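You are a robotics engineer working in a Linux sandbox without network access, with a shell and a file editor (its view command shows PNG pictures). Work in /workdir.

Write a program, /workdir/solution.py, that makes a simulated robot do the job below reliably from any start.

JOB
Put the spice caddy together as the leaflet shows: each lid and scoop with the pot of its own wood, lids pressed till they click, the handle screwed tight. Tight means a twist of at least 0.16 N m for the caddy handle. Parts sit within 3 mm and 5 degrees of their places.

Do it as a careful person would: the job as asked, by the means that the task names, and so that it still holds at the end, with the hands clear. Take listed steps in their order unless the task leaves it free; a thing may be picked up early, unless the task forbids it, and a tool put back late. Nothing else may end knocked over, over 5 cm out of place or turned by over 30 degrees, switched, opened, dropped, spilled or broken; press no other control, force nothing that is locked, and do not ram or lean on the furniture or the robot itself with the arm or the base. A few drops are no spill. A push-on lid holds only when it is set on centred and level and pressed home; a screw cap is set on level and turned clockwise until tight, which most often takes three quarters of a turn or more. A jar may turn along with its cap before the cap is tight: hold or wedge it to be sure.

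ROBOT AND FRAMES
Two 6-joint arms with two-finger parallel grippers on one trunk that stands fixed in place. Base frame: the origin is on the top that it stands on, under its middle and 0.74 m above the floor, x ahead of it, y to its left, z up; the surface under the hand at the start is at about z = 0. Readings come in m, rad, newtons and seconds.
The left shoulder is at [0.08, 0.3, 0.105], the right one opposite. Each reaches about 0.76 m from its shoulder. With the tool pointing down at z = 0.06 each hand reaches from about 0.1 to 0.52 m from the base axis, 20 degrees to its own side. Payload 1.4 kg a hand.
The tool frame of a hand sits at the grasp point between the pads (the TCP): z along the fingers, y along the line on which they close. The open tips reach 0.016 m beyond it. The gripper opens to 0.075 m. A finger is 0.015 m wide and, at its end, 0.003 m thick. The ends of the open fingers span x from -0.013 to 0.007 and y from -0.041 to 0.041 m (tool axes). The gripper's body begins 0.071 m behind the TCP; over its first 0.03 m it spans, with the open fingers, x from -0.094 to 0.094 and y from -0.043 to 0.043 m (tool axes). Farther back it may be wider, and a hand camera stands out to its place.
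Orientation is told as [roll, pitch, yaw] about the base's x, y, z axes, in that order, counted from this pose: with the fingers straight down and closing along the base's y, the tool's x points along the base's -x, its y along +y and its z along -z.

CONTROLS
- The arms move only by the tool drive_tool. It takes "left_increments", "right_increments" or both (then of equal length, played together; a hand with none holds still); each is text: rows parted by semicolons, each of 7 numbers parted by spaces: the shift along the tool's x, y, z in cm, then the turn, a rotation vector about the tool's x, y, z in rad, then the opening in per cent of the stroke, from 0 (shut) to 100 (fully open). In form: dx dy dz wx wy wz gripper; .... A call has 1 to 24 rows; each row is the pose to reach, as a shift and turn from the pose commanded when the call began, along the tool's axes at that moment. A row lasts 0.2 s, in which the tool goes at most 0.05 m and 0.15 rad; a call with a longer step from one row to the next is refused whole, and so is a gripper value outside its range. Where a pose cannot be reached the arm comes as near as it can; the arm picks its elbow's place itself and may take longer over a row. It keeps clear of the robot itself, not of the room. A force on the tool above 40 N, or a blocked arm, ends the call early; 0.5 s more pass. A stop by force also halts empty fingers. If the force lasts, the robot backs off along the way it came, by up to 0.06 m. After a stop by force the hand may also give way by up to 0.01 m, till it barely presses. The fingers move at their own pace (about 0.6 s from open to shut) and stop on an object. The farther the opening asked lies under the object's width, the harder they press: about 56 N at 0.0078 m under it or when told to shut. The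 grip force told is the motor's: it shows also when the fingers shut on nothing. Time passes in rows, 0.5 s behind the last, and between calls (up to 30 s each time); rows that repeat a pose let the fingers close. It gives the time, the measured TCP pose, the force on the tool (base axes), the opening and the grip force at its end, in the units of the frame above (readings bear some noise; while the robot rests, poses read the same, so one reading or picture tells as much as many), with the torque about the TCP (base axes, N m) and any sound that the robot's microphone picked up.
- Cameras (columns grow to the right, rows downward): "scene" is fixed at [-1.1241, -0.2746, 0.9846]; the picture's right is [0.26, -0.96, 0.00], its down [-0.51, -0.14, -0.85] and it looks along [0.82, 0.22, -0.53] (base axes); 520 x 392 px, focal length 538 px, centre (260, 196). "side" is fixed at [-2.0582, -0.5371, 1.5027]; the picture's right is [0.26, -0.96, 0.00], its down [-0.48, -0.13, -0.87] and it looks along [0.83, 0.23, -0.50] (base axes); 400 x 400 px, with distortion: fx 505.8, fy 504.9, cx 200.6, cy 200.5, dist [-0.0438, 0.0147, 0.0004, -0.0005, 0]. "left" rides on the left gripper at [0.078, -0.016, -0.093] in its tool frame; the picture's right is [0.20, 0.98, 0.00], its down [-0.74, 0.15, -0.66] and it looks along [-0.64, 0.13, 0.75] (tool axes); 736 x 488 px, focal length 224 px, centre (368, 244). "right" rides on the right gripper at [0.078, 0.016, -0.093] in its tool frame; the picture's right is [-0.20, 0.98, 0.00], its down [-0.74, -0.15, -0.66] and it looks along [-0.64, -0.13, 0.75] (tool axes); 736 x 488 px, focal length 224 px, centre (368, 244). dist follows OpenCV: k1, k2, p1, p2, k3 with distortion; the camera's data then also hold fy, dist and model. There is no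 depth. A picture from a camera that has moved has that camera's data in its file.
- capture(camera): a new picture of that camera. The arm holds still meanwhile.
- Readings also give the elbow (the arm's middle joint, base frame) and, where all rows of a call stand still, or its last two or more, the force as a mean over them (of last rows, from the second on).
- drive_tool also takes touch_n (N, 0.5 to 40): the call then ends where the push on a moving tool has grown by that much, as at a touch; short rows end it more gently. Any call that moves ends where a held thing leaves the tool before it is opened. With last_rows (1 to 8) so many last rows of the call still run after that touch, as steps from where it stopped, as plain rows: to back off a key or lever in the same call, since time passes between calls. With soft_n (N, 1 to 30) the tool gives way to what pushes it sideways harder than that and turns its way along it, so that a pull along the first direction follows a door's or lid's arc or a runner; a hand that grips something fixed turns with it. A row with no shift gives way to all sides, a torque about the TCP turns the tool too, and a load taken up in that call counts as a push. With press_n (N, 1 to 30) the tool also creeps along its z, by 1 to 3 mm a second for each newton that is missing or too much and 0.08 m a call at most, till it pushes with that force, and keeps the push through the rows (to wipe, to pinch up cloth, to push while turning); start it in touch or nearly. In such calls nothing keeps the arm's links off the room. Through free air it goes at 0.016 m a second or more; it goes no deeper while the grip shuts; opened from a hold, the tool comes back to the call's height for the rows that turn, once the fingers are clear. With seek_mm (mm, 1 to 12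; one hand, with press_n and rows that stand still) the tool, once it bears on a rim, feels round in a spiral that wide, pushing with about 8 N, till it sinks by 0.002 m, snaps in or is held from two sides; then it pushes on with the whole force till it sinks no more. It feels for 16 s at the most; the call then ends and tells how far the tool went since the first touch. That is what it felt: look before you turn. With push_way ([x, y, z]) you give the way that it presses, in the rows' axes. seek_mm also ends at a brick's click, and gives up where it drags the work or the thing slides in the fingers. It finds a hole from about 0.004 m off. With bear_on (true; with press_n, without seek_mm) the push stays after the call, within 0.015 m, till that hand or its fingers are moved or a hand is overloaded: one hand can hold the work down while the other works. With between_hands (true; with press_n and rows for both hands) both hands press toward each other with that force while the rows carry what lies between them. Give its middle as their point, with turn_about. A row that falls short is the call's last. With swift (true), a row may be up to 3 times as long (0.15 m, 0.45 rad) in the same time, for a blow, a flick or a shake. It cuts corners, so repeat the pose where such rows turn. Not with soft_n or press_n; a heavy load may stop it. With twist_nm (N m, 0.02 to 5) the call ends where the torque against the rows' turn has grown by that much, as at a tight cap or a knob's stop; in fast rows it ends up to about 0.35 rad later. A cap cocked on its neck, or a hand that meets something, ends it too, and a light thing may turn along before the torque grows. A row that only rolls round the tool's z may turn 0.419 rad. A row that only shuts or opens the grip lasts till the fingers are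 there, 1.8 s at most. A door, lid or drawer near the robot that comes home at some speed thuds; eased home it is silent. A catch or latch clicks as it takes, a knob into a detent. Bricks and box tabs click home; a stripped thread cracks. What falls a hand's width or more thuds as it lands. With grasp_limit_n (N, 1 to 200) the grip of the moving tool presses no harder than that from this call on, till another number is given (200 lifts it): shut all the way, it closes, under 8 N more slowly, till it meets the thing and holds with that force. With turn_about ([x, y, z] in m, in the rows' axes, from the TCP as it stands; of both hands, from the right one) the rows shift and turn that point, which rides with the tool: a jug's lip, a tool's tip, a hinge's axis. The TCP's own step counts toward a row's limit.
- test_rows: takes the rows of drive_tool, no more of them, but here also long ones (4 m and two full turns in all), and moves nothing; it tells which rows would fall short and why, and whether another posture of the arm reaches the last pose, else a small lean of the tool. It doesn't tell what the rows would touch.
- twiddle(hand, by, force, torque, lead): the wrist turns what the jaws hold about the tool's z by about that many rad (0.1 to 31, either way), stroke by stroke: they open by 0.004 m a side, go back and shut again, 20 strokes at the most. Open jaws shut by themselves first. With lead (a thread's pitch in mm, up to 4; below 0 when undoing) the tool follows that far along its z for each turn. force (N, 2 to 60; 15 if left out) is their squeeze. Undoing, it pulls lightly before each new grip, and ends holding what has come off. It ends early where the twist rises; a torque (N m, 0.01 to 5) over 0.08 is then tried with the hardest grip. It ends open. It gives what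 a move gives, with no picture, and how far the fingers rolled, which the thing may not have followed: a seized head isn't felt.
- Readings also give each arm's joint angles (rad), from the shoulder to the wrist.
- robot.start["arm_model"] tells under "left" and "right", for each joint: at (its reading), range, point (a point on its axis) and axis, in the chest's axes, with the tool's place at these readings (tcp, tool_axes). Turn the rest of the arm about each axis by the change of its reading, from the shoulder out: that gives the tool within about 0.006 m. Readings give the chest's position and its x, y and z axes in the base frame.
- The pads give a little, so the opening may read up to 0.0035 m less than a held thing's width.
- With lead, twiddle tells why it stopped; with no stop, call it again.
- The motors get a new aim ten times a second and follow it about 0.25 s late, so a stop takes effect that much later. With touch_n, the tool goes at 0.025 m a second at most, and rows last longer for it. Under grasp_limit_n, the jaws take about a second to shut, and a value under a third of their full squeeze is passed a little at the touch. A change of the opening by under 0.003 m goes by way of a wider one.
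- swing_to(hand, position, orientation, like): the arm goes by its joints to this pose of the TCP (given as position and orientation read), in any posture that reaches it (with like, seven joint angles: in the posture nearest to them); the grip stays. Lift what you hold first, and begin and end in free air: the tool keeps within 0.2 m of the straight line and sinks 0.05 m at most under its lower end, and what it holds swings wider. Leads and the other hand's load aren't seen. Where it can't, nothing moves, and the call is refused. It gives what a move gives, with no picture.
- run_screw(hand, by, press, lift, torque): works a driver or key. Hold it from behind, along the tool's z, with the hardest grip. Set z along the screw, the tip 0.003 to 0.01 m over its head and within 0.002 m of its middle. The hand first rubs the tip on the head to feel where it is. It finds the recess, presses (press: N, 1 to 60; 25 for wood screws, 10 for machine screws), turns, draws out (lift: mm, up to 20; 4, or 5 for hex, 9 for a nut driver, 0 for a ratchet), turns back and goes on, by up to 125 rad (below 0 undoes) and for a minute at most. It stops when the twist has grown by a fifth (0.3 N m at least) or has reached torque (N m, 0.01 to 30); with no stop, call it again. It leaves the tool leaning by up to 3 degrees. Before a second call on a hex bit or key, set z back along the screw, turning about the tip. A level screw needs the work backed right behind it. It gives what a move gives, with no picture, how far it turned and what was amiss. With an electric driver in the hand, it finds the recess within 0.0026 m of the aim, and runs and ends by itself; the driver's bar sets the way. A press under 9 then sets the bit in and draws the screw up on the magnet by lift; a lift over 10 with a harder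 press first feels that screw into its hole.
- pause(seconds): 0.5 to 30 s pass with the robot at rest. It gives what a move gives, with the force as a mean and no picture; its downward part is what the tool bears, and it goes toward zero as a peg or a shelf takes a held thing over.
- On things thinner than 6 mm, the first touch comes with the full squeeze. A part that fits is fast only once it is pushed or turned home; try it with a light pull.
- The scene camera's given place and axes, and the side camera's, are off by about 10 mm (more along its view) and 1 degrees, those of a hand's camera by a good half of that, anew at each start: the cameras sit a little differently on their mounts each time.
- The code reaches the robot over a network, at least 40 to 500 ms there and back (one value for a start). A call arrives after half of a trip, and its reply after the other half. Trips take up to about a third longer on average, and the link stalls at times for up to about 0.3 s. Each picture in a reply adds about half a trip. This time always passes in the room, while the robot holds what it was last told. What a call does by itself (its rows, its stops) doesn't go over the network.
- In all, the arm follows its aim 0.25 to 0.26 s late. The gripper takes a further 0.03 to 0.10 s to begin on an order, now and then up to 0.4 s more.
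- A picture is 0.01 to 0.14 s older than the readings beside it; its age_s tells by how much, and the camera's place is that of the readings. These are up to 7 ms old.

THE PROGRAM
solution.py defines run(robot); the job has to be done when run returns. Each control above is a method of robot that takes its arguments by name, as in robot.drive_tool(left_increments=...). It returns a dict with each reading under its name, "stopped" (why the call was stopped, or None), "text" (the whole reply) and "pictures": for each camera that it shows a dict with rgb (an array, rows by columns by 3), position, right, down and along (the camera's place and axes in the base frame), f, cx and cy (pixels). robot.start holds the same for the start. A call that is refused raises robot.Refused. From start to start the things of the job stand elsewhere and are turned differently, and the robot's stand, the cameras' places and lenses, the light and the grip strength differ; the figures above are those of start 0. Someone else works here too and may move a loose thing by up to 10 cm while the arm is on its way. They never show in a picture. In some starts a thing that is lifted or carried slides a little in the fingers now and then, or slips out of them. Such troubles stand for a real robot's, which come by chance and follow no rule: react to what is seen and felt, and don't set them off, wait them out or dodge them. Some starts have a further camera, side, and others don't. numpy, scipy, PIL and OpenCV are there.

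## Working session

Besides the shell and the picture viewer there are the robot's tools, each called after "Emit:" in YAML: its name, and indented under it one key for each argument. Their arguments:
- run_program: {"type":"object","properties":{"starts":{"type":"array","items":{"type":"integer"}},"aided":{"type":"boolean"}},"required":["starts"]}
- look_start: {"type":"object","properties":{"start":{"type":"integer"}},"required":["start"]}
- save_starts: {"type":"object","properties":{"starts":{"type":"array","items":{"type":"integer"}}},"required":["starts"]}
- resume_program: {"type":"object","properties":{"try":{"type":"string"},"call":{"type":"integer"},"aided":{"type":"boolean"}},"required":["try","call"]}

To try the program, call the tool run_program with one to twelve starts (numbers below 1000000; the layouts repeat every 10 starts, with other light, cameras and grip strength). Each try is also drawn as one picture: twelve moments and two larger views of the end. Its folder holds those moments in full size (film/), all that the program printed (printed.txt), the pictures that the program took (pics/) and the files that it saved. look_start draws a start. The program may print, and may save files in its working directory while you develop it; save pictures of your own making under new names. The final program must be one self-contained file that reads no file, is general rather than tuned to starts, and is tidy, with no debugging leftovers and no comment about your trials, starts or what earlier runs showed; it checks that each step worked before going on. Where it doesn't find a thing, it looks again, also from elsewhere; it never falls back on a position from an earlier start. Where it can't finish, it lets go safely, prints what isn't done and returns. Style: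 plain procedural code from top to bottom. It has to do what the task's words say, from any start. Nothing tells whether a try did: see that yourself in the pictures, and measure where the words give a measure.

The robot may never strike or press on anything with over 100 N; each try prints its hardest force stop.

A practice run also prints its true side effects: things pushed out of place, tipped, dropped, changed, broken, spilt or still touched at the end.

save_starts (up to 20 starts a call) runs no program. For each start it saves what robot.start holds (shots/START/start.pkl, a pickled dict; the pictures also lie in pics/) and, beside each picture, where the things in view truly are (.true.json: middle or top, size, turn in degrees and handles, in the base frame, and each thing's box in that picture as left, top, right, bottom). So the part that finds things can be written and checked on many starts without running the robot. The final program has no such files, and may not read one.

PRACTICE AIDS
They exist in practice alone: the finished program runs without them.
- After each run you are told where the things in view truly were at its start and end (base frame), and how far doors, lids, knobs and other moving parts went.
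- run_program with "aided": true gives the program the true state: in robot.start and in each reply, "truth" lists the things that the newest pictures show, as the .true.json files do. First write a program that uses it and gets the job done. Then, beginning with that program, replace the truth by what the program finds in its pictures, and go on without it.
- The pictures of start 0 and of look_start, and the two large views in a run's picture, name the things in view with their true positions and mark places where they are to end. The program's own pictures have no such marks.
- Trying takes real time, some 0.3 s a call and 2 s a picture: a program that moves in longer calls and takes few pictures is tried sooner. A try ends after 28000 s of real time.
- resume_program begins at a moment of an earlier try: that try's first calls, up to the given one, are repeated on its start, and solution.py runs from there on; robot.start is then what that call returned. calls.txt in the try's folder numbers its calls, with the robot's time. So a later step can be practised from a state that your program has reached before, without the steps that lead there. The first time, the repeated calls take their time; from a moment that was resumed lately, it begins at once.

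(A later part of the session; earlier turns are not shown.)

```bash
cd /workdir; cat src/20_shapes.py src/40_fit.py src/50_belief.py
```

```text
# ---------------------------------------------------------------- the shapes of things
# A shape has edges to fit to pictures, convex pieces that hide what lies behind them, and
# blocks (x, y, z, half length, half width, rounding, half height) to keep clear of.

OUTER, INNER = 1, -1


def edge_set(start, end, face, other, rim=0):
    """Edges between two faces. A rim shows as a step from a lit face to a shaded one."""
    count = len(start)
    return {"at": (start + end) / 2, "along": end - start, "face": np.broadcast_to(face, (count, 3)),
            "other": np.broadcast_to(other, (count, 3)), "rim": np.full(count, rim)}


def skin_edges(rings):
    """The convex edges of a skin laid over a stack of closed rings."""
    ahead = np.roll(rings, -1, axis=1)
    normal = unit(np.cross(ahead[1:] - rings[:-1], rings[1:] - ahead[:-1]))
    middle = (rings[1:] + rings[:-1] + ahead[1:] + ahead[:-1]) / 4
    sets = []
    for group in ((rings[1:-1], ahead[1:-1], normal[:-1], normal[1:], middle[1:]),
                  (rings[:-1], rings[1:], np.roll(normal, 1, axis=1), normal, middle)):
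        start, end, face, other, beyond = (part.reshape(-1, 3) for part in group)
        keep = (dot(face, unit(beyond - start)) < -1e-3) & (norm(end - start, axis=1) > 1e-5)
        sets.append(edge_set(start[keep], end[keep], face[keep], other[keep]))
    return sets


def rim_edges(ring, side):
    """The rim of a level face, counter-clockwise: round the face (OUTER) or a hollow in it (INNER)."""
    ahead = np.roll(ring, -1, axis=0)
    return edge_set(ring, ahead, UP, unit(np.cross(ahead - ring, UP)) * side, side)


def convex(points):
    hull = ConvexHull(np.reshape(points, (-1, 3)))
    points = hull.points[hull.vertices]
    middle = (points.min(axis=0) + points.max(axis=0)) / 2
    return {"points": points, "planes": np.unique(hull.equations.round(6), axis=0),
            "middle": middle, "radius": norm(points - middle, axis=1).max()}


def shape(edge_sets, pieces, blocks, **more):
    edges = {key: np.concatenate([edges[key] for edges in edge_sets]) for key in edge_sets[0]}
    return dict(more, edges=edges, pieces=[convex(piece) for piece in pieces], blocks=np.array(blocks, float) * MM)


def circle(radius, z, x=0.0, y=0.0, count=60):
    angle = np.arange(count) * 2 * np.pi / count
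    return np.c_[x + radius * np.cos(angle), y + radius * np.sin(angle), np.full(count, z)] * MM


def oblong(half_x, half_y, z, x=0.0, y=0.0, rounding=0.0, step=5.0):
    arc = np.linspace(0, np.pi / 2, 5 if rounding else 1)
    corners = [(x + sx * (half_x - rounding) + rounding * np.cos(a + k * np.pi / 2),
                y + sy * (half_y - rounding) + rounding * np.sin(a + k * np.pi / 2), z)
               for k, (sx, sy) in enumerate([(1, 1), (-1, 1), (-1, -1), (1, -1)]) for a in arc]
    return subdivide(corners + corners[:1], step)[:-1] * MM


def capped(rings):
    """A stack of rings with both its ends closed."""
    rings = np.array(rings)
    ends = rings.mean(axis=1, keepdims=True).repeat(rings.shape[1], axis=1)
    return np.concatenate([ends[:1], rings, ends[-1:]])


def lathe(outline, x=0.0, y=0.0, count=60):
    """The rings of a (radius, height) outline."""
    return np.array([circle(r, z, x, y, count) for r, z in subdivide(outline, 3.0)])


def turned_shape(sections, rims=(), **more):
    """A part made on a lathe, from the outlines of its convex sections."""
    outline = list(dict.fromkeys(point for section in sections for point in section))
    pieces = [[circle(r, z, count=24) for r, z in section] for section in sections]
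    blocks = [(0, 0, (s[0][1] + s[-1][1]) / 2, 0, 0, max(r for r, z in s), (s[-1][1] - s[0][1]) / 2)
              for s in sections]
    return shape(skin_edges(capped(lathe(outline))) + list(rims), pieces, blocks, round=True, **more)


# ---------------------------------------------------------------- fitting shapes to a picture

def project(view, points):
    """The pixels of points given in the camera's frame."""
    return points[..., :2] / np.maximum(points[..., 2:], 1e-3) * view["f"] + view["centre"]


def inside_picture(view, pixels, border=4):
    height, width = view["rgb"].shape[:2]
    return ((pixels >= border) & (pixels <= np.array([width, height]) - 1 - border)).all(axis=-1)


def sample(image, pixels):
    pixels = pixels.astype(np.float32)
    return cv2.remap(image, pixels[..., 0], pixels[..., 1], cv2.INTER_CUBIC, borderMode=cv2.BORDER_REPLICATE)


def hidden(points, form, pose, swell):
    """Which points, in the camera's frame, lie behind a shape swollen by so much."""
    back = inv(pose)
    start, eye = apply(back, points), back[:3, 3]
    rays = unit(start - eye)
    result = np.zeros(len(points), bool)
    for piece in form["pieces"]:
        middle = piece["middle"] - eye
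        near = middle @ middle - (rays @ middle) ** 2 < (piece["radius"] + 2 * abs(swell)) ** 2
        if near.any():
            normals, offsets = piece["planes"][:, :3], piece["planes"][:, 3] - swell
            here, there = start[near] @ normals.T + offsets, normals @ eye + offsets
            crossing = here / np.where(np.abs(here - there) < 1e-12, 1e-12, here - there)
            enter = np.where(here > 0, np.where(there > 0, 2.0, crossing), 0.0).max(axis=1)
            result[near] |= enter < np.where(there > 0, crossing, 1.0).min(axis=1)
    return result


def visible_edges(view, form, pose, others):
    """The edges of a shape at a pose in the camera's frame that the camera sees past the others."""
    edges = form["edges"]
    ray = unit(inv(pose)[:3, 3] - edges["at"])
    first, second = dot(edges["face"], ray), dot(edges["other"], ray)
    lit = (edges["rim"] != 0) & (first > 0.15) & ((second > 0.15) | (edges["rim"] == INNER) & (second < 0))
    index = np.nonzero(lit | (edges["rim"] == 0) & ((first > 0) != (second > 0)))[0]
    points = apply(pose, edges["at"][index])
    keep = inside_picture(view, project(view, points)) & (points[:, 2] > 0.02)
    beyond = 2 if form["round"] else 1  # a turned part's edges don't show against the part itself
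    keep[keep] = ~hidden(points[keep] * beyond, form, pose, -0.5 * MM) | lit[index][keep]
    for other, other_pose, swell in others:
        keep[keep] = ~hidden(points[keep], other, other_pose, swell)
    index, points = index[keep], points[keep]
    lit, face, other = lit[index], edges["face"][index], edges["other"][index]
    plane = np.cross(edges["along"][index], ray[index])
    plane *= np.sign(dot(plane, np.where(lit[:, None], other, face + other)))[:, None]
    pixels = project(view, points)
    length = norm(project(view, points + edges["along"][index] @ pose[:3, :3].T) - pixels, axis=1)
    return {"index": index, "at": edges["at"][index], "pixels": pixels, "lit": lit,
            "outward": unit((plane @ pose[:3, :3].T)[:, :2]), "weight": np.minimum(length / 3, 1)}


def find_steps(view, edges, reach):
    """For each edge, how far outward the picture's step in colour lies, and how strong it is."""
    offsets = np.arange(-reach - 1.5, reach + 1.6, 0.5)
    across = edges["pixels"][:, None] + offsets[:, None] * edges["outward"][:, None]
    along = (edges["outward"][:, ::-1] * [1, -1])[:, None]
    colours = sum(sample(view["rgb"], across + k * along) for k in (-1, 0, 1)) / 3
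    inner = unit(colours[:, :2].sum(axis=1))
    change = colours[:, -2:].sum(axis=1) - colours[:, :2].sum(axis=1)
    change = unit(change - 0.7 * dot(change, inner)[:, None] * inner)
    change[edges["lit"]] = -unit(np.ones(3))
    slope = dot(colours[:, 2:] - colours[:, :-2], change[:, None])
    peak = (slope[:, 1:-1] >= slope[:, :-2]) & (slope[:, 1:-1] >= slope[:, 2:])
    near = np.exp(-0.5 * (offsets[2:-2] / reach) ** 2)
    best = np.argmax(slope[:, 1:-1] * peak * near, axis=1)
    rows = np.arange(len(best))
    before, top, after = (slope[rows, best + k] for k in range(3))
    fine = np.clip(0.25 * (before - after) / np.minimum(before - 2 * top + after, -1e-6), -0.25, 0.25)
    return offsets[best + 2] + fine, np.maximum(top, 0) * peak[rows, best]


def fit(view, form, guess, spread, others=(), reaches=(8, 5, 3, 2, 2), start=None):
    """Moves a shape from a guess at its pose in the camera's frame onto the picture's edges.

    spread is the guess's covariance. Gives the pose, the number and the share of its visible
    edges that the picture bears out, and the curvature and the pull of their misses.
    """
    pose, prior = guess if start is None else start, inv(spread)
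    for reach in reaches:
        edges = visible_edges(view, form, pose, others)
        if edges["weight"].sum() < 8:
            return {"pose": guess, "support": 0.0, "count": 0.0}
        offset, strength = find_steps(view, edges, reach)
        found = edges["pixels"] + offset[:, None] * edges["outward"]
        trust = edges["weight"] * np.clip((strength - 2) / 8, 0, 1) / max(1.0, reach / 4) ** 2
        step = np.zeros(6)
        for _ in range(4):
            pose = pose @ to_pose(step)
            points = apply(pose, edges["at"])
            miss = dot(found - project(view, points), edges["outward"])
            slopes = np.c_[edges["outward"], -dot(edges["outward"], points[:, :2]) / points[:, 2]]
            slopes = (slopes * view["f"] / points[:, 2:]) @ pose[:3, :3]
            slopes = np.c_[slopes, np.cross(edges["at"], slopes)]
            weight = trust / (1 + (miss / (0.3 * reach)) ** 2)
            curvature, pull = slopes.T @ (slopes * weight[:, None]), slopes.T @ (weight * miss)
            drift = to_vector(inv(guess) @ pose)
            step = np.linalg.solve(curvature + prior, pull - prior @ drift)
    tolerance = 0.6 + 0.25 * MM * view["f"] / points[:, 2]
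    count = edges["weight"] @ ((np.abs(miss) < tolerance) & (strength > 3))
    return {"pose": pose, "support": count / edges["weight"].sum(), "count": count,
            "curvature": curvature, "pull": pull, "strain": np.sqrt(drift @ prior @ drift)}


def fit_widely(view, form, guess, spread, others=()):
    """The best of fits from several starts, as far apart as the guess's doubt asks for."""
    best = fit(view, form, guess, spread, others)
    if best["support"] < 0.85:
        sideways = np.c_[np.eye(2), -guess[:2, 3] / guess[2, 3]] @ guess[:3, :3] @ np.eye(3, 6)
        steps = spread @ sideways.T @ inv(np.linalg.cholesky(sideways @ spread @ sideways.T)).T
        for angle in np.arange(6) * np.pi / 3:
            start = guess @ to_pose(steps @ [1.6 * np.cos(angle), 1.6 * np.sin(angle)])
            other = fit(view, form, guess, spread, others, (12, 8, 5, 3, 2, 2), start)
            if other["count"] * other["support"] > best["count"] * best["support"]:
                best = other
            if best["support"] > 0.85:
                break
    return best


def silhouette(view, form, pose):
    """The pixels that a shape covers."""
    mask = np.zeros(view["rgb"].shape[:2], np.uint8)
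    for piece in form["pieces"]:
        points = apply(pose, piece["points"])
        if (points[:, 2] > 0.01).any():
            corners = np.clip(project(view, points), -2e4, 2e4) * 16
            cv2.fillConvexPoly(mask, cv2.convexHull(corners.astype(np.int32)), 1, cv2.LINE_8, 4)
    return mask > 0


# ---------------------------------------------------------------- what is known, and how well
# One Kalman filter holds each arm's joint offsets, the pose of its base, the slack by which its
# tool is off besides, and the poses of the things.

THINGS = ["board", "leaflet", "rest", *PLACES]
STATES = {name: slice(6 * k, 6 * k + 6) for k, name in
          enumerate([hand + part for hand in SIDES for part in ("", " base", " slack")] + THINGS)}
OFFSET_DOUBT = np.diag(np.square(np.array([0.6, 0.6, 0.6, 2.5, 1.8, 2.5]) * DEG))
BASE_DOUBT = np.diag(np.square([9 * MM, 3 * MM, 4 * MM, 0.3 * DEG, 0.3 * DEG, 0.3 * DEG]))
BASE_ERROR = shift(z=-3 * MM) @ turn("y", -1 * DEG)
SLACK_DOUBT = doubt(0.8 * MM, 0.8 * MM, 0.25 * DEG, 0.25 * DEG)
SHAPE_DOUBT = doubt(0.15 * MM, 0.15 * MM, 0.1 * DEG, 0.1 * DEG)


def nominal_mount(hand):
    """The hand camera's pose in the tool's frame, as drawn."""
    side = SIDES[hand]
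    mount = shift(0.0774, -0.016 * side, -0.0939)
    mount[:3, :3] = np.array([[0.2028 * side, 0.9792, 0], [-0.7386, 0.153 * side, -0.6565],
                              [-0.6429, 0.1331 * side, 0.7543]]).T
    return to_pose(to_vector(mount))


def new_job(robot):
    job = SimpleNamespace(robot=robot, reply=robot.start, doubt=np.zeros((6 * len(STATES),) * 2), shapes=dict(SHAPES),
                          offsets={}, mounts={}, table_colour={}, poses={}, held={}, fitted=[],
                          openings={}, joints={}, leads={})
    for hand in SIDES:
        job.offsets[hand], job.mounts[hand] = np.zeros(6), nominal_mount(hand)
        job.openings[hand], job.leads[hand] = STROKE, np.zeros(6)
        job.joints[hand] = joints_for(hand, read_pose(robot.start, hand))
        job.doubt[STATES[hand], STATES[hand]] = OFFSET_DOUBT
        believe(job, hand + " base", shift(*arm_base(hand)) @ BASE_ERROR, BASE_DOUBT)
        believe(job, hand + " slack", np.eye(4), SLACK_DOUBT)
    return job


def believe(job, name, pose, spread):
    """Starts afresh with a thing at a pose; its spread is given in level axes."""
    turned, state = adjoint(shift(*-pose[:3, 3]) @ pose), STATES[name]
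    job.poses[name] = pose
    job.doubt[state, :] = job.doubt[:, state] = 0
    job.doubt[state, state] = turned.T @ spread @ turned


def loosen(job, name, spread):
    """Allows for a thing having moved. The parts fitted to the board move with it."""
    slopes = np.zeros((len(job.doubt), 6))
    for moved in [name] + (job.fitted if name == "board" else []):
        slopes[STATES[moved]] = adjoint(inv(job.poses[moved]) @ shift(*job.poses[name][:3, 3]))
    job.doubt = job.doubt + slopes @ spread @ slopes.T


def true_tool(job, hand, joints=None):
    """Where the tool truly is at these joint readings, or now."""
    joints = job.joints[hand] if joints is None else joints
    base = job.poses[hand + " base"] @ shift(*-arm_base(hand))
    return base @ tool_at(hand, joints + job.offsets[hand]) @ job.poses[hand + " slack"]


def joints_to_reach(job, hand, tool):
    """The joint readings at which the tool truly is at these poses."""
    base = job.poses[hand + " base"] @ shift(*-arm_base(hand))
    return joints_for(hand, inv(base) @ tool @ inv(job.poses[hand + " slack"])) - job.offsets[hand]


def camera_of(job, view):
    return true_tool(job, view["hand"], view["joints"]) @ job.mounts[view["hand"]]


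def expect(job, view, name):
    """A thing's pose in the camera's frame, and how that changes with the filter's states."""
    hand = view["hand"]
    tools = true_tool(job, hand, view["joints"] + np.vstack([np.zeros(6), 1e-5 * np.eye(6)]))
    lever = -adjoint(inv(job.poses[name]) @ tools[0])
    slopes = np.zeros((6, len(job.doubt)))
    slopes[:, STATES[name]], slopes[:, STATES[hand + " slack"]] = np.eye(6), lever
    slopes[:, STATES[hand + " base"]] = -adjoint(inv(job.poses[name]) @ job.poses[hand + " base"])
    slopes[:, STATES[hand]] = lever @ np.array([to_vector(inv(tools[0]) @ tool) / 1e-5 for tool in tools[1:]]).T
    return inv(tools[0] @ job.mounts[hand]) @ job.poses[name], slopes


def learn(job, view, name, seen):
    """Takes a fit of a thing into the filter."""
    taken = np.zeros(len(job.doubt))
    for _ in range(3):
        pose, slopes = expect(job, view, name)
        spread = slopes @ job.doubt @ slopes.T + SHAPE_DOUBT
        gain = job.doubt @ slopes.T @ inv(np.eye(6) + seen["curvature"] @ spread)
        miss = to_vector(inv(seen["pose"]) @ pose) - slopes @ taken
        step = gain @ (seen["pull"] - seen["curvature"] @ miss) - taken
        for hand in SIDES:
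            job.offsets[hand] = job.offsets[hand] + step[STATES[hand]]
        for other, pose in job.poses.items():
            job.poses[other] = pose @ to_pose(step[STATES[other]])
        taken += step
    job.doubt = job.doubt - gain @ seen["curvature"] @ slopes @ job.doubt
    job.doubt = (job.doubt + job.doubt.T) / 2


def standing(job):
    """The things that stand somewhere, and are known to."""
    return [name for name in THINGS if name in job.poses]


def in_the_way(job, view, but=None):
    """What may hide a thing from the camera: shapes, their poses in its frame and their margins."""
    hand, back = view["hand"], inv(camera_of(job, view))
    others = [(view["fingers"], inv(job.mounts[hand]), 1.2 * MM)]
    others += [(job.shapes[name], back @ job.poses[name], 0.0 if name in ("board", "rest") else 2 * MM)
               for name in standing(job) if name != but]
    if hand in job.held and job.held[hand]["name"] != but:
        held = job.held[hand]
        others.append((job.shapes[held["name"]], inv(job.mounts[hand]) @ held["pose"], 1.5 * MM))
    return others


def sight(job, view, name, least=0.7):
    """Looks for a thing where it is expected and learns from it. None means that it is out of view."""
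    pose, slopes = expect(job, view, name)
    others = in_the_way(job, view, name)
    if visible_edges(view, job.shapes[name], pose, others)["weight"].sum() < 15:
        return None
    seen = fit_widely(view, job.shapes[name], pose, slopes @ job.doubt @ slopes.T + SHAPE_DOUBT, others)
    found = seen["support"] >= least and seen["strain"] < 5
    if found:
        learn(job, view, name, seen)
    return found


def make_view(job, hand, picture):
    camera = shift(*picture["position"])
    camera[:3, :3] = np.array([picture["right"], picture["down"], picture["along"]]).T
    return {"hand": hand, "rgb": picture["rgb"].astype(np.float32), "f": picture["f"],
            "centre": np.array([picture["cx"], picture["cy"]]) - 0.5,
            "joints": joints_for(hand, to_pose(to_vector(camera)) @ inv(nominal_mount(hand))),
            "fingers": fingers_shape(min(job.reply[hand + "_opening"], STROKE))}


def attend(job, view):
    """Turns to a picture: the slack at the one before says nothing of this one's."""
    believe(job, view["hand"] + " slack", np.eye(4), SLACK_DOUBT)


def measure_mount(job, hand, views):
    """Finds where the camera sits on the hand from the fingers in its pictures."""
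    guess = inv(nominal_mount(hand))
    spread = adjoint(inv(guess)) @ doubt(4 * MM, 7 * MM, 0.35 * DEG, 0.35 * DEG) @ adjoint(inv(guess)).T
    fits = sorted((fit_widely(view, view["fingers"], guess, spread) for view in views), key=lambda seen: -seen["count"])
    best = [to_vector(inv(guess) @ seen["pose"]) for seen in fits[:3]]
    job.mounts[hand] = inv(guess @ to_pose(np.median(best, axis=0)))
    return fits[0]["support"] > 0.7
```

```bash
cd /workdir; cat src/60_find.py src/75_look.py
```

```text
# ---------------------------------------------------------------- finding things anew

CELL = 5 * MM
CELLS = np.stack(np.meshgrid(np.arange(-0.3, 1.0, CELL), np.arange(-0.6, 0.95, CELL), indexing="ij"), axis=-1)


def ground_pixels(job, view, height):
    """The pixels at which the table's cells show, raised to a height, and how well each is seen."""
    points = apply(inv(camera_of(job, view)), np.dstack([CELLS, np.full(CELLS.shape[:2], height)]))
    pixels = project(view, points)
    blind = silhouette(view, view["fingers"], inv(job.mounts[view["hand"]])).astype(np.float32)
    seen = inside_picture(view, pixels) & (sample(cv2.dilate(blind, np.ones((7, 7))), pixels) < 0.5)
    return pixels, seen / dot(points, points) ** 2


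def from_above(job, views, paint, height=0.0):
    """A map of the table, painted with a measure taken of each picture; zero where nothing is seen."""
    total, weights = 0.0, 1e-9
    for view in views:
        pixels, weight = ground_pixels(job, view, height)
        total, weights = total + weight * sample(paint(job, view), pixels), weights + weight
    return (total / weights).astype(np.float32)


def measure_table_colour(job, hand, views):
    middle = (np.abs(CELLS - [0.3, 0]) < [0.2, 0.3]).all(axis=-1)
    colours = []
    for view in views:
        pixels, weight = ground_pixels(job, view, 0.0)
        colours.append(sample(view["rgb"], pixels)[middle & (weight > 0)])
    colours = np.concatenate(colours) + 4
    warmth = colours[:, 0] / colours[:, 2]
    job.table_colour[hand] = np.median(colours[warmth <= np.median(warmth)], axis=0)


def tints(job, view):
    """How much lighter, warmer and redder than the table each pixel is."""
    if "tints" not in view:
        colours = np.log((cv2.GaussianBlur(view["rgb"], (0, 0), 0.7) + 4) / job.table_colour[view["hand"]])
        red, green, blue = np.moveaxis(colours.astype(np.float32), -1, 0)
        view["tints"] = green, red - blue, red - green
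    return view["tints"]


def ramp(values, low, high):
    return np.clip((values - low) / (high - low), 0, 1)


def woodenness(job, view):
    return 2 * ramp(tints(job, view)[1], 0.3, 0.5) - 1


def oakness(job, view):
    light, warm, _ = tints(job, view)
    return 2 * ramp(warm, 0.55, 0.8) * ramp(light, -0.7, -0.4) - 1


def tableness(job, view):
    light, warm, red = tints(job, view)
    return 2 * ramp(np.abs(warm), 0.25, 0.15) * ramp(np.abs(red), 0.16, 0.1) * ramp(np.abs(light + 0.2), 0.75, 0.6) - 1


def paperness(job, view):
    light, warm, _ = tints(job, view)
    return ramp(light, 0.15, 0.4) * ramp(warm, 0.65, 0.5) * ramp(warm, 0.1, 0.2) - np.maximum(tableness(job, view), 0)


def match_flat(chart, patches, yaws, count):
    """The poses at which a pattern of oblongs (x, y, half length, half width, worth) suits a map best."""
    x, y = np.meshgrid(*[np.arange(-55, 56) * CELL] * 2, indexing="ij")
    scores = []
    for yaw in yaws:
        u, v = x * np.cos(yaw) + y * np.sin(yaw), y * np.cos(yaw) - x * np.sin(yaw)
        pattern = sum(worth * ramp(np.abs(u - px), a + CELL / 2, a - CELL / 2) * ramp(np.abs(v - py), b + CELL / 2, b - CELL / 2)
                      for px, py, a, b, worth in np.array(patches) * [MM, MM, MM, MM, 1])
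        scores.append(cv2.filter2D(chart, -1, pattern.astype(np.float32), borderType=cv2.BORDER_CONSTANT))
    scores, which, poses = np.max(scores, axis=0), np.argmax(scores, axis=0), []
    for _ in range(count):
        cell = np.unravel_index(np.argmax(scores), scores.shape)
        poses.append(shift(*CELLS[cell]) @ turn("z", yaws[which[cell]]))
        scores[norm(CELLS - CELLS[cell], axis=-1) < 0.05] = -np.inf
    return poses


def adopt(job, views, name, poses, spread, least=0.7):
    """Tries a thing at several poses, and keeps the one that the pictures bear out best."""
    trials = []
    for pose in poses:
        believe(job, name, pose, spread)
        for view in views:
            guess, slopes = expect(job, view, name)
            seen = fit(view, job.shapes[name], guess, slopes @ job.doubt @ slopes.T + SHAPE_DOUBT,
                       in_the_way(job, view, name), (16, 12, 8, 5, 3, 2, 2))
            if seen["support"] >= least:
                trials.append((seen["count"] * seen["support"] ** 4, pose, view, seen))
    job.poses.pop(name, None)
    if trials:
        _, pose, view, seen = max(trials, key=lambda trial: trial[0])
        believe(job, name, pose, spread)
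        attend(job, view)
        learn(job, view, name, seen)
    return bool(trials)


def on_table(across, spin=1e-4):
    return doubt(across, 0.3 * MM, 0.2 * DEG, spin)


def find_board(job, views):
    chart = from_above(job, views, oakness, BOARD_TOP * MM)
    poses = match_flat(chart, [(0, 0, 125, 85, 2), (0, 0, 150, 110, -1)], np.arange(0, 180, 4) * DEG, 2)
    return adopt(job, views, "board", [pose @ turn("z", half) for pose in poses for half in (0, np.pi)],
                 on_table(0.02, 6 * DEG))


def find_table(job, views):
    """Maps the bare table, and the extent of its top."""
    job.bare = from_above(job, views, tableness) > 0.5
    _, labels, stats, _ = cv2.connectedComponentsWithStats(cv2.erode(job.bare.astype(np.uint8), np.ones((3, 3))))
    outline = cv2.convexHull(cv2.findNonZero((labels == 1 + np.argmax(stats[1:, cv2.CC_STAT_AREA])).astype(np.uint8)))
    job.table = cv2.fillConvexPoly(np.zeros(labels.shape, np.uint8), outline, 1) > 0


def cell_of(points):
    index = np.rint((np.asarray(points)[..., :2] - CELLS[0, 0]) / CELL).astype(int)
    return tuple(np.moveaxis(np.clip(index, 0, np.array(CELLS.shape[:2]) - 1), -1, 0))


def find_leaflet(job, views):
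    patches = [(0, -86, 210, 10, 1), (0, -106, 210, 10, -1), (-230, -86, 20, 10, -1), (230, -86, 20, 10, -1)]
    poses = match_flat(from_above(job, views, paperness), patches, np.arange(-180, 0, 2) * DEG, 3)
    return adopt(job, views, "leaflet", poses, doubt(0.01, 1 * MM, 0.5 * DEG, 2 * DEG), 0.6)


def find_rest(job, views):
    chart = np.where(job.table, from_above(job, views, woodenness, 10 * MM), -1).astype(np.float32)
    chart = np.minimum(chart, -from_above(job, views, oakness, 10 * MM))
    patches = [(0, y, 105, 7, 2) for y in (-19, 19)] + [(0, 0, 115, 38, -0.7)]
    return adopt(job, views, "rest", match_flat(chart, patches, np.arange(0, 180, 3) * DEG, 2), on_table(5 * MM, 2 * DEG), 0.6)


def wood_of(kind, light, red):
    """The wood that has this tint in a part of this kind."""
    light = light + (0.62 if kind == "pot" else 0.0)
    tones = {"ash": (0.45, 0.26), "cherry": (-0.15, 0.6), "walnut": (-0.48, 0.38)}
    return min(tones, key=lambda wood: np.hypot((light - tones[wood][0]) / 0.2, (red - tones[wood][1]) / 0.06))


def resting_poses(name):
    """The ways in which a part may stand or lie on a level face."""
    return [np.eye(4)] if SHAPES[name]["round"] else list(turn("z", np.arange(24) * 15 * DEG))


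def unexplained(job, view):
    """How wooden each pixel is; zero where a known thing or the hand shows."""
    wood = woodenness(job, view)
    for form, pose, _ in in_the_way(job, view):
        covered = cv2.dilate(silhouette(view, form, pose).astype(np.uint8), np.ones((5, 5))) > 0
        wood[covered & (tints(job, view)[0] < -0.25 if form.get("kind") == "rest" else True)] = 0
    return wood


def ground_under(job, view, pixels, height):
    """The points at a height that show at these pixels."""
    camera = camera_of(job, view)
    rays = np.c_[(pixels - view["centre"]) / view["f"], np.ones(len(pixels))] @ camera[:3, :3].T
    return camera[:3, 3] + rays * (height - camera[2, 3]) / np.minimum(rays[:, 2:], -1e-3)


def blobs(job, view, wood):
    """Patches of wood on the table that may be parts: their distance, their place and their pixels."""
    mask = cv2.morphologyEx((wood > 0.3).astype(np.uint8), cv2.MORPH_OPEN, np.ones((3, 3)))
    _, labels, stats, _ = cv2.connectedComponentsWithStats(mask)
    found, camera = [], camera_of(job, view)[:3, 3]
    for label in np.nonzero(stats[1:, cv2.CC_STAT_AREA] >= 40)[0] + 1:
        pixels = np.argwhere(labels == label)[:, ::-1]
        points = ground_under(job, view, pixels, 10 * MM)
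        distances = norm(points - camera, axis=1)
        foot = points[distances <= np.percentile(distances, 30)].mean(axis=0)
        area = len(pixels) * (norm(foot - camera) / view["f"]) ** 2
        if job.table[cell_of(foot)] and 1e-4 < area < 0.03:
            found.append({"distance": norm(foot - camera), "foot": foot, "pixels": pixels, "view": view})
    return found


def lay_over(job, blob, wood, form, poses):
    """Slides a shape at each of these poses over a blob; gives the poses that suit it best."""
    view, pixels = blob["view"], blob["pixels"]
    back, gap = inv(camera_of(job, view)), max(1.5, 3 * MM * view["f"] / blob["distance"])
    spots = np.stack(np.meshgrid(*[np.arange(low - 2 * gap, high + 2 * gap, max(gap, (high - low) / 25))
                                   for low, high in zip(pixels.min(axis=0), pixels.max(axis=0))]), axis=-1).reshape(-1, 2)
    middle, results = np.concatenate([piece["points"] for piece in form["pieces"]]), []
    middle = (middle.min(axis=0) + middle.max(axis=0)) / 2
    for pose in poses:
        centre = apply(pose, middle)
        moves = ground_under(job, view, np.vstack([pixels.mean(axis=0), spots]), centre[2]) - centre
        edges = visible_edges(view, form, back @ shift(*moves[0]) @ pose, ())
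        use = np.nonzero(~edges["lit"])[0]
        use = use[::1 + len(use) // 70]
        if len(use) > 10:
            outline = project(view, apply(back, apply(pose, edges["at"][use]) + moves[:, None]))
            across = gap * edges["outward"][use]
            scores = (sample(wood, outline - across) - sample(wood, outline + across)) @ edges["weight"][use]
            results.append((scores.max() / edges["weight"][use].sum() / 2, shift(*moves[np.argmax(scores)]) @ pose))
    return [pose for score, pose in sorted(results, key=lambda result: -result[0])[:3] if score > 0.3]


def rest_doubt(job, pose, across, spin):
    """The doubt of a pose on the table; a part that touches the scoop rest may lean on it."""
    if "rest" in job.poses and (np.abs((inv(job.poses["rest"]) @ pose)[:2, 3]) < [0.135, 0.055]).all():
        return doubt(across, 8 * MM, 15 * DEG, spin)
    return on_table(across, spin)


def try_part(job, blob, wood, name):
    """How well a part explains a blob, at the pose that does so best."""
    view, form, best = blob["view"], SHAPES[name], {"score": 0.0}
    back, others = inv(camera_of(job, view)), in_the_way(job, view)
    light, _, red = tints(job, view)
    for pose in lay_over(job, blob, wood, form, resting_poses(name)):
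        believe(job, name, pose, rest_doubt(job, pose, 0.01, 1e-4 if form["round"] else 12 * DEG))
        guess, slopes = expect(job, view, name)
        seen = fit(view, form, guess, slopes @ job.doubt @ slopes.T + SHAPE_DOUBT, others, (6, 4, 3, 3, 2, 2))
        del job.poses[name]
        covered = silhouette(view, form, seen["pose"])
        inner = (cv2.erode(covered.astype(np.uint8), np.ones((3, 3))) > 0) & (wood != 0)
        if seen["count"] < 15 or inner.sum() < 20 or seen["strain"] > 5:
            continue
        if name != "handle" and not name.startswith(wood_of(form["kind"], np.median(light[inner]), np.median(red[inner]))):
            continue
        around = cv2.dilate(covered.astype(np.uint8), np.ones((9, 9))) > cv2.dilate(covered.astype(np.uint8), np.ones((3, 3)))
        score = seen["support"] * np.mean(wood[inner] > 0) * (1 - np.mean(wood[around] > 0) / 2)
        if score > best["score"]:
            best = {"score": score, "name": name, "pose": pose, "seen": seen}
    return best


def find_parts(job, views, names, least):
    """Looks for these parts wherever the pictures show wood that nothing known explains."""
    woods = [unexplained(job, view) for view in views]
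    found = [dict(blob, wood=wood) for view, wood in zip(views, woods) for blob in blobs(job, view, wood)]
    for blob in sorted(found, key=lambda blob: blob["distance"]):
        missing, view = [name for name in names if name not in job.poses], blob["view"]
        wood = unexplained(job, view)
        if not missing or np.mean(wood[tuple(blob["pixels"][:, ::-1].T)] > 0) < 0.4:
            continue
        attend(job, view)
        best = max((try_part(job, blob, wood, name) for name in missing), key=lambda trial: trial["score"])
        if best["score"] >= least:
            name, pose = best["name"], best["pose"]
            believe(job, name, pose, rest_doubt(job, pose, 0.01, 1e-4 if SHAPES[name]["round"] else 12 * DEG))
            learn(job, view, name, best["seen"])
            note("found", name, round(best["score"], 2), round(blob["distance"], 2))
        else:
            note("blob", blob["foot"][:2].round(2), round(blob["distance"], 2), best.get("name"), round(best["score"], 2))


# ---------------------------------------------------------------- looking

LOOKOUTS = {"left": [(70, 35), (15, 35), (-45, 35), (-85, 10), (-10, 10), (65, 10)],
            "right": [(0, 35), (55, 35), (95, 10), (20, 10)]}
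PARKED = {"left": 50 * DEG, "right": -20 * DEG}


def take_view(job, hand):
    view = make_view(job, hand, job.robot.capture(camera=hand)["pictures"][hand])
    job.leads[hand] = job.leads[hand] + job.joints[hand] - view["joints"]
    job.joints[hand] = view["joints"]
    attend(job, view)
    return view


def check_things(job, view, first=()):
    """Learns from the things near the camera; gives those that it has seen."""
    distances = {name: norm(expect(job, view, name)[0][:3, 3]) for name in standing(job)}
    names = sorted(distances, key=lambda name: (name not in first, name != "board", distances[name]))
    return [name for name in names if (name in first or distances[name] < 0.45) and sight(job, view, name)]


def survey(job):
    """Looks over the whole table with both hands, and finds the things on it."""
    views = []
    for hand, lookouts in LOOKOUTS.items():
        views.append(make_view(job, hand, job.robot.start["pictures"][hand]))
        tool = true_tool(job, hand)
        bearing = -SIDES[hand] * job.joints[hand][0]
        follow(job, hand, straight(job, hand, shift(*tool[:2, 3], 0.16) @ facing(bearing, 8 * DEG), 0.03))
        for bearing, pitch in [(bearing / DEG, 25)] + lookouts:
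            follow(job, hand, [lookout(hand, bearing * DEG, pitch * DEG)], 1)
            if pitch != 25:
                views.append(take_view(job, hand))
        own = [view for view in views if view["hand"] == hand]
        measure_mount(job, hand, own)
        measure_table_colour(job, hand, own)
    find_board(job, [view for view in views if view["hand"] == "left"])
    for view in views:
        attend(job, view)
        sight(job, view, "board")
    find_table(job, views)
    find_leaflet(job, views)
    find_rest(job, views)
    for least in (0.8, 0.6):
        find_parts(job, views, list(PLACES), least)
    for view in views:
        attend(job, view)
        check_things(job, view)
```

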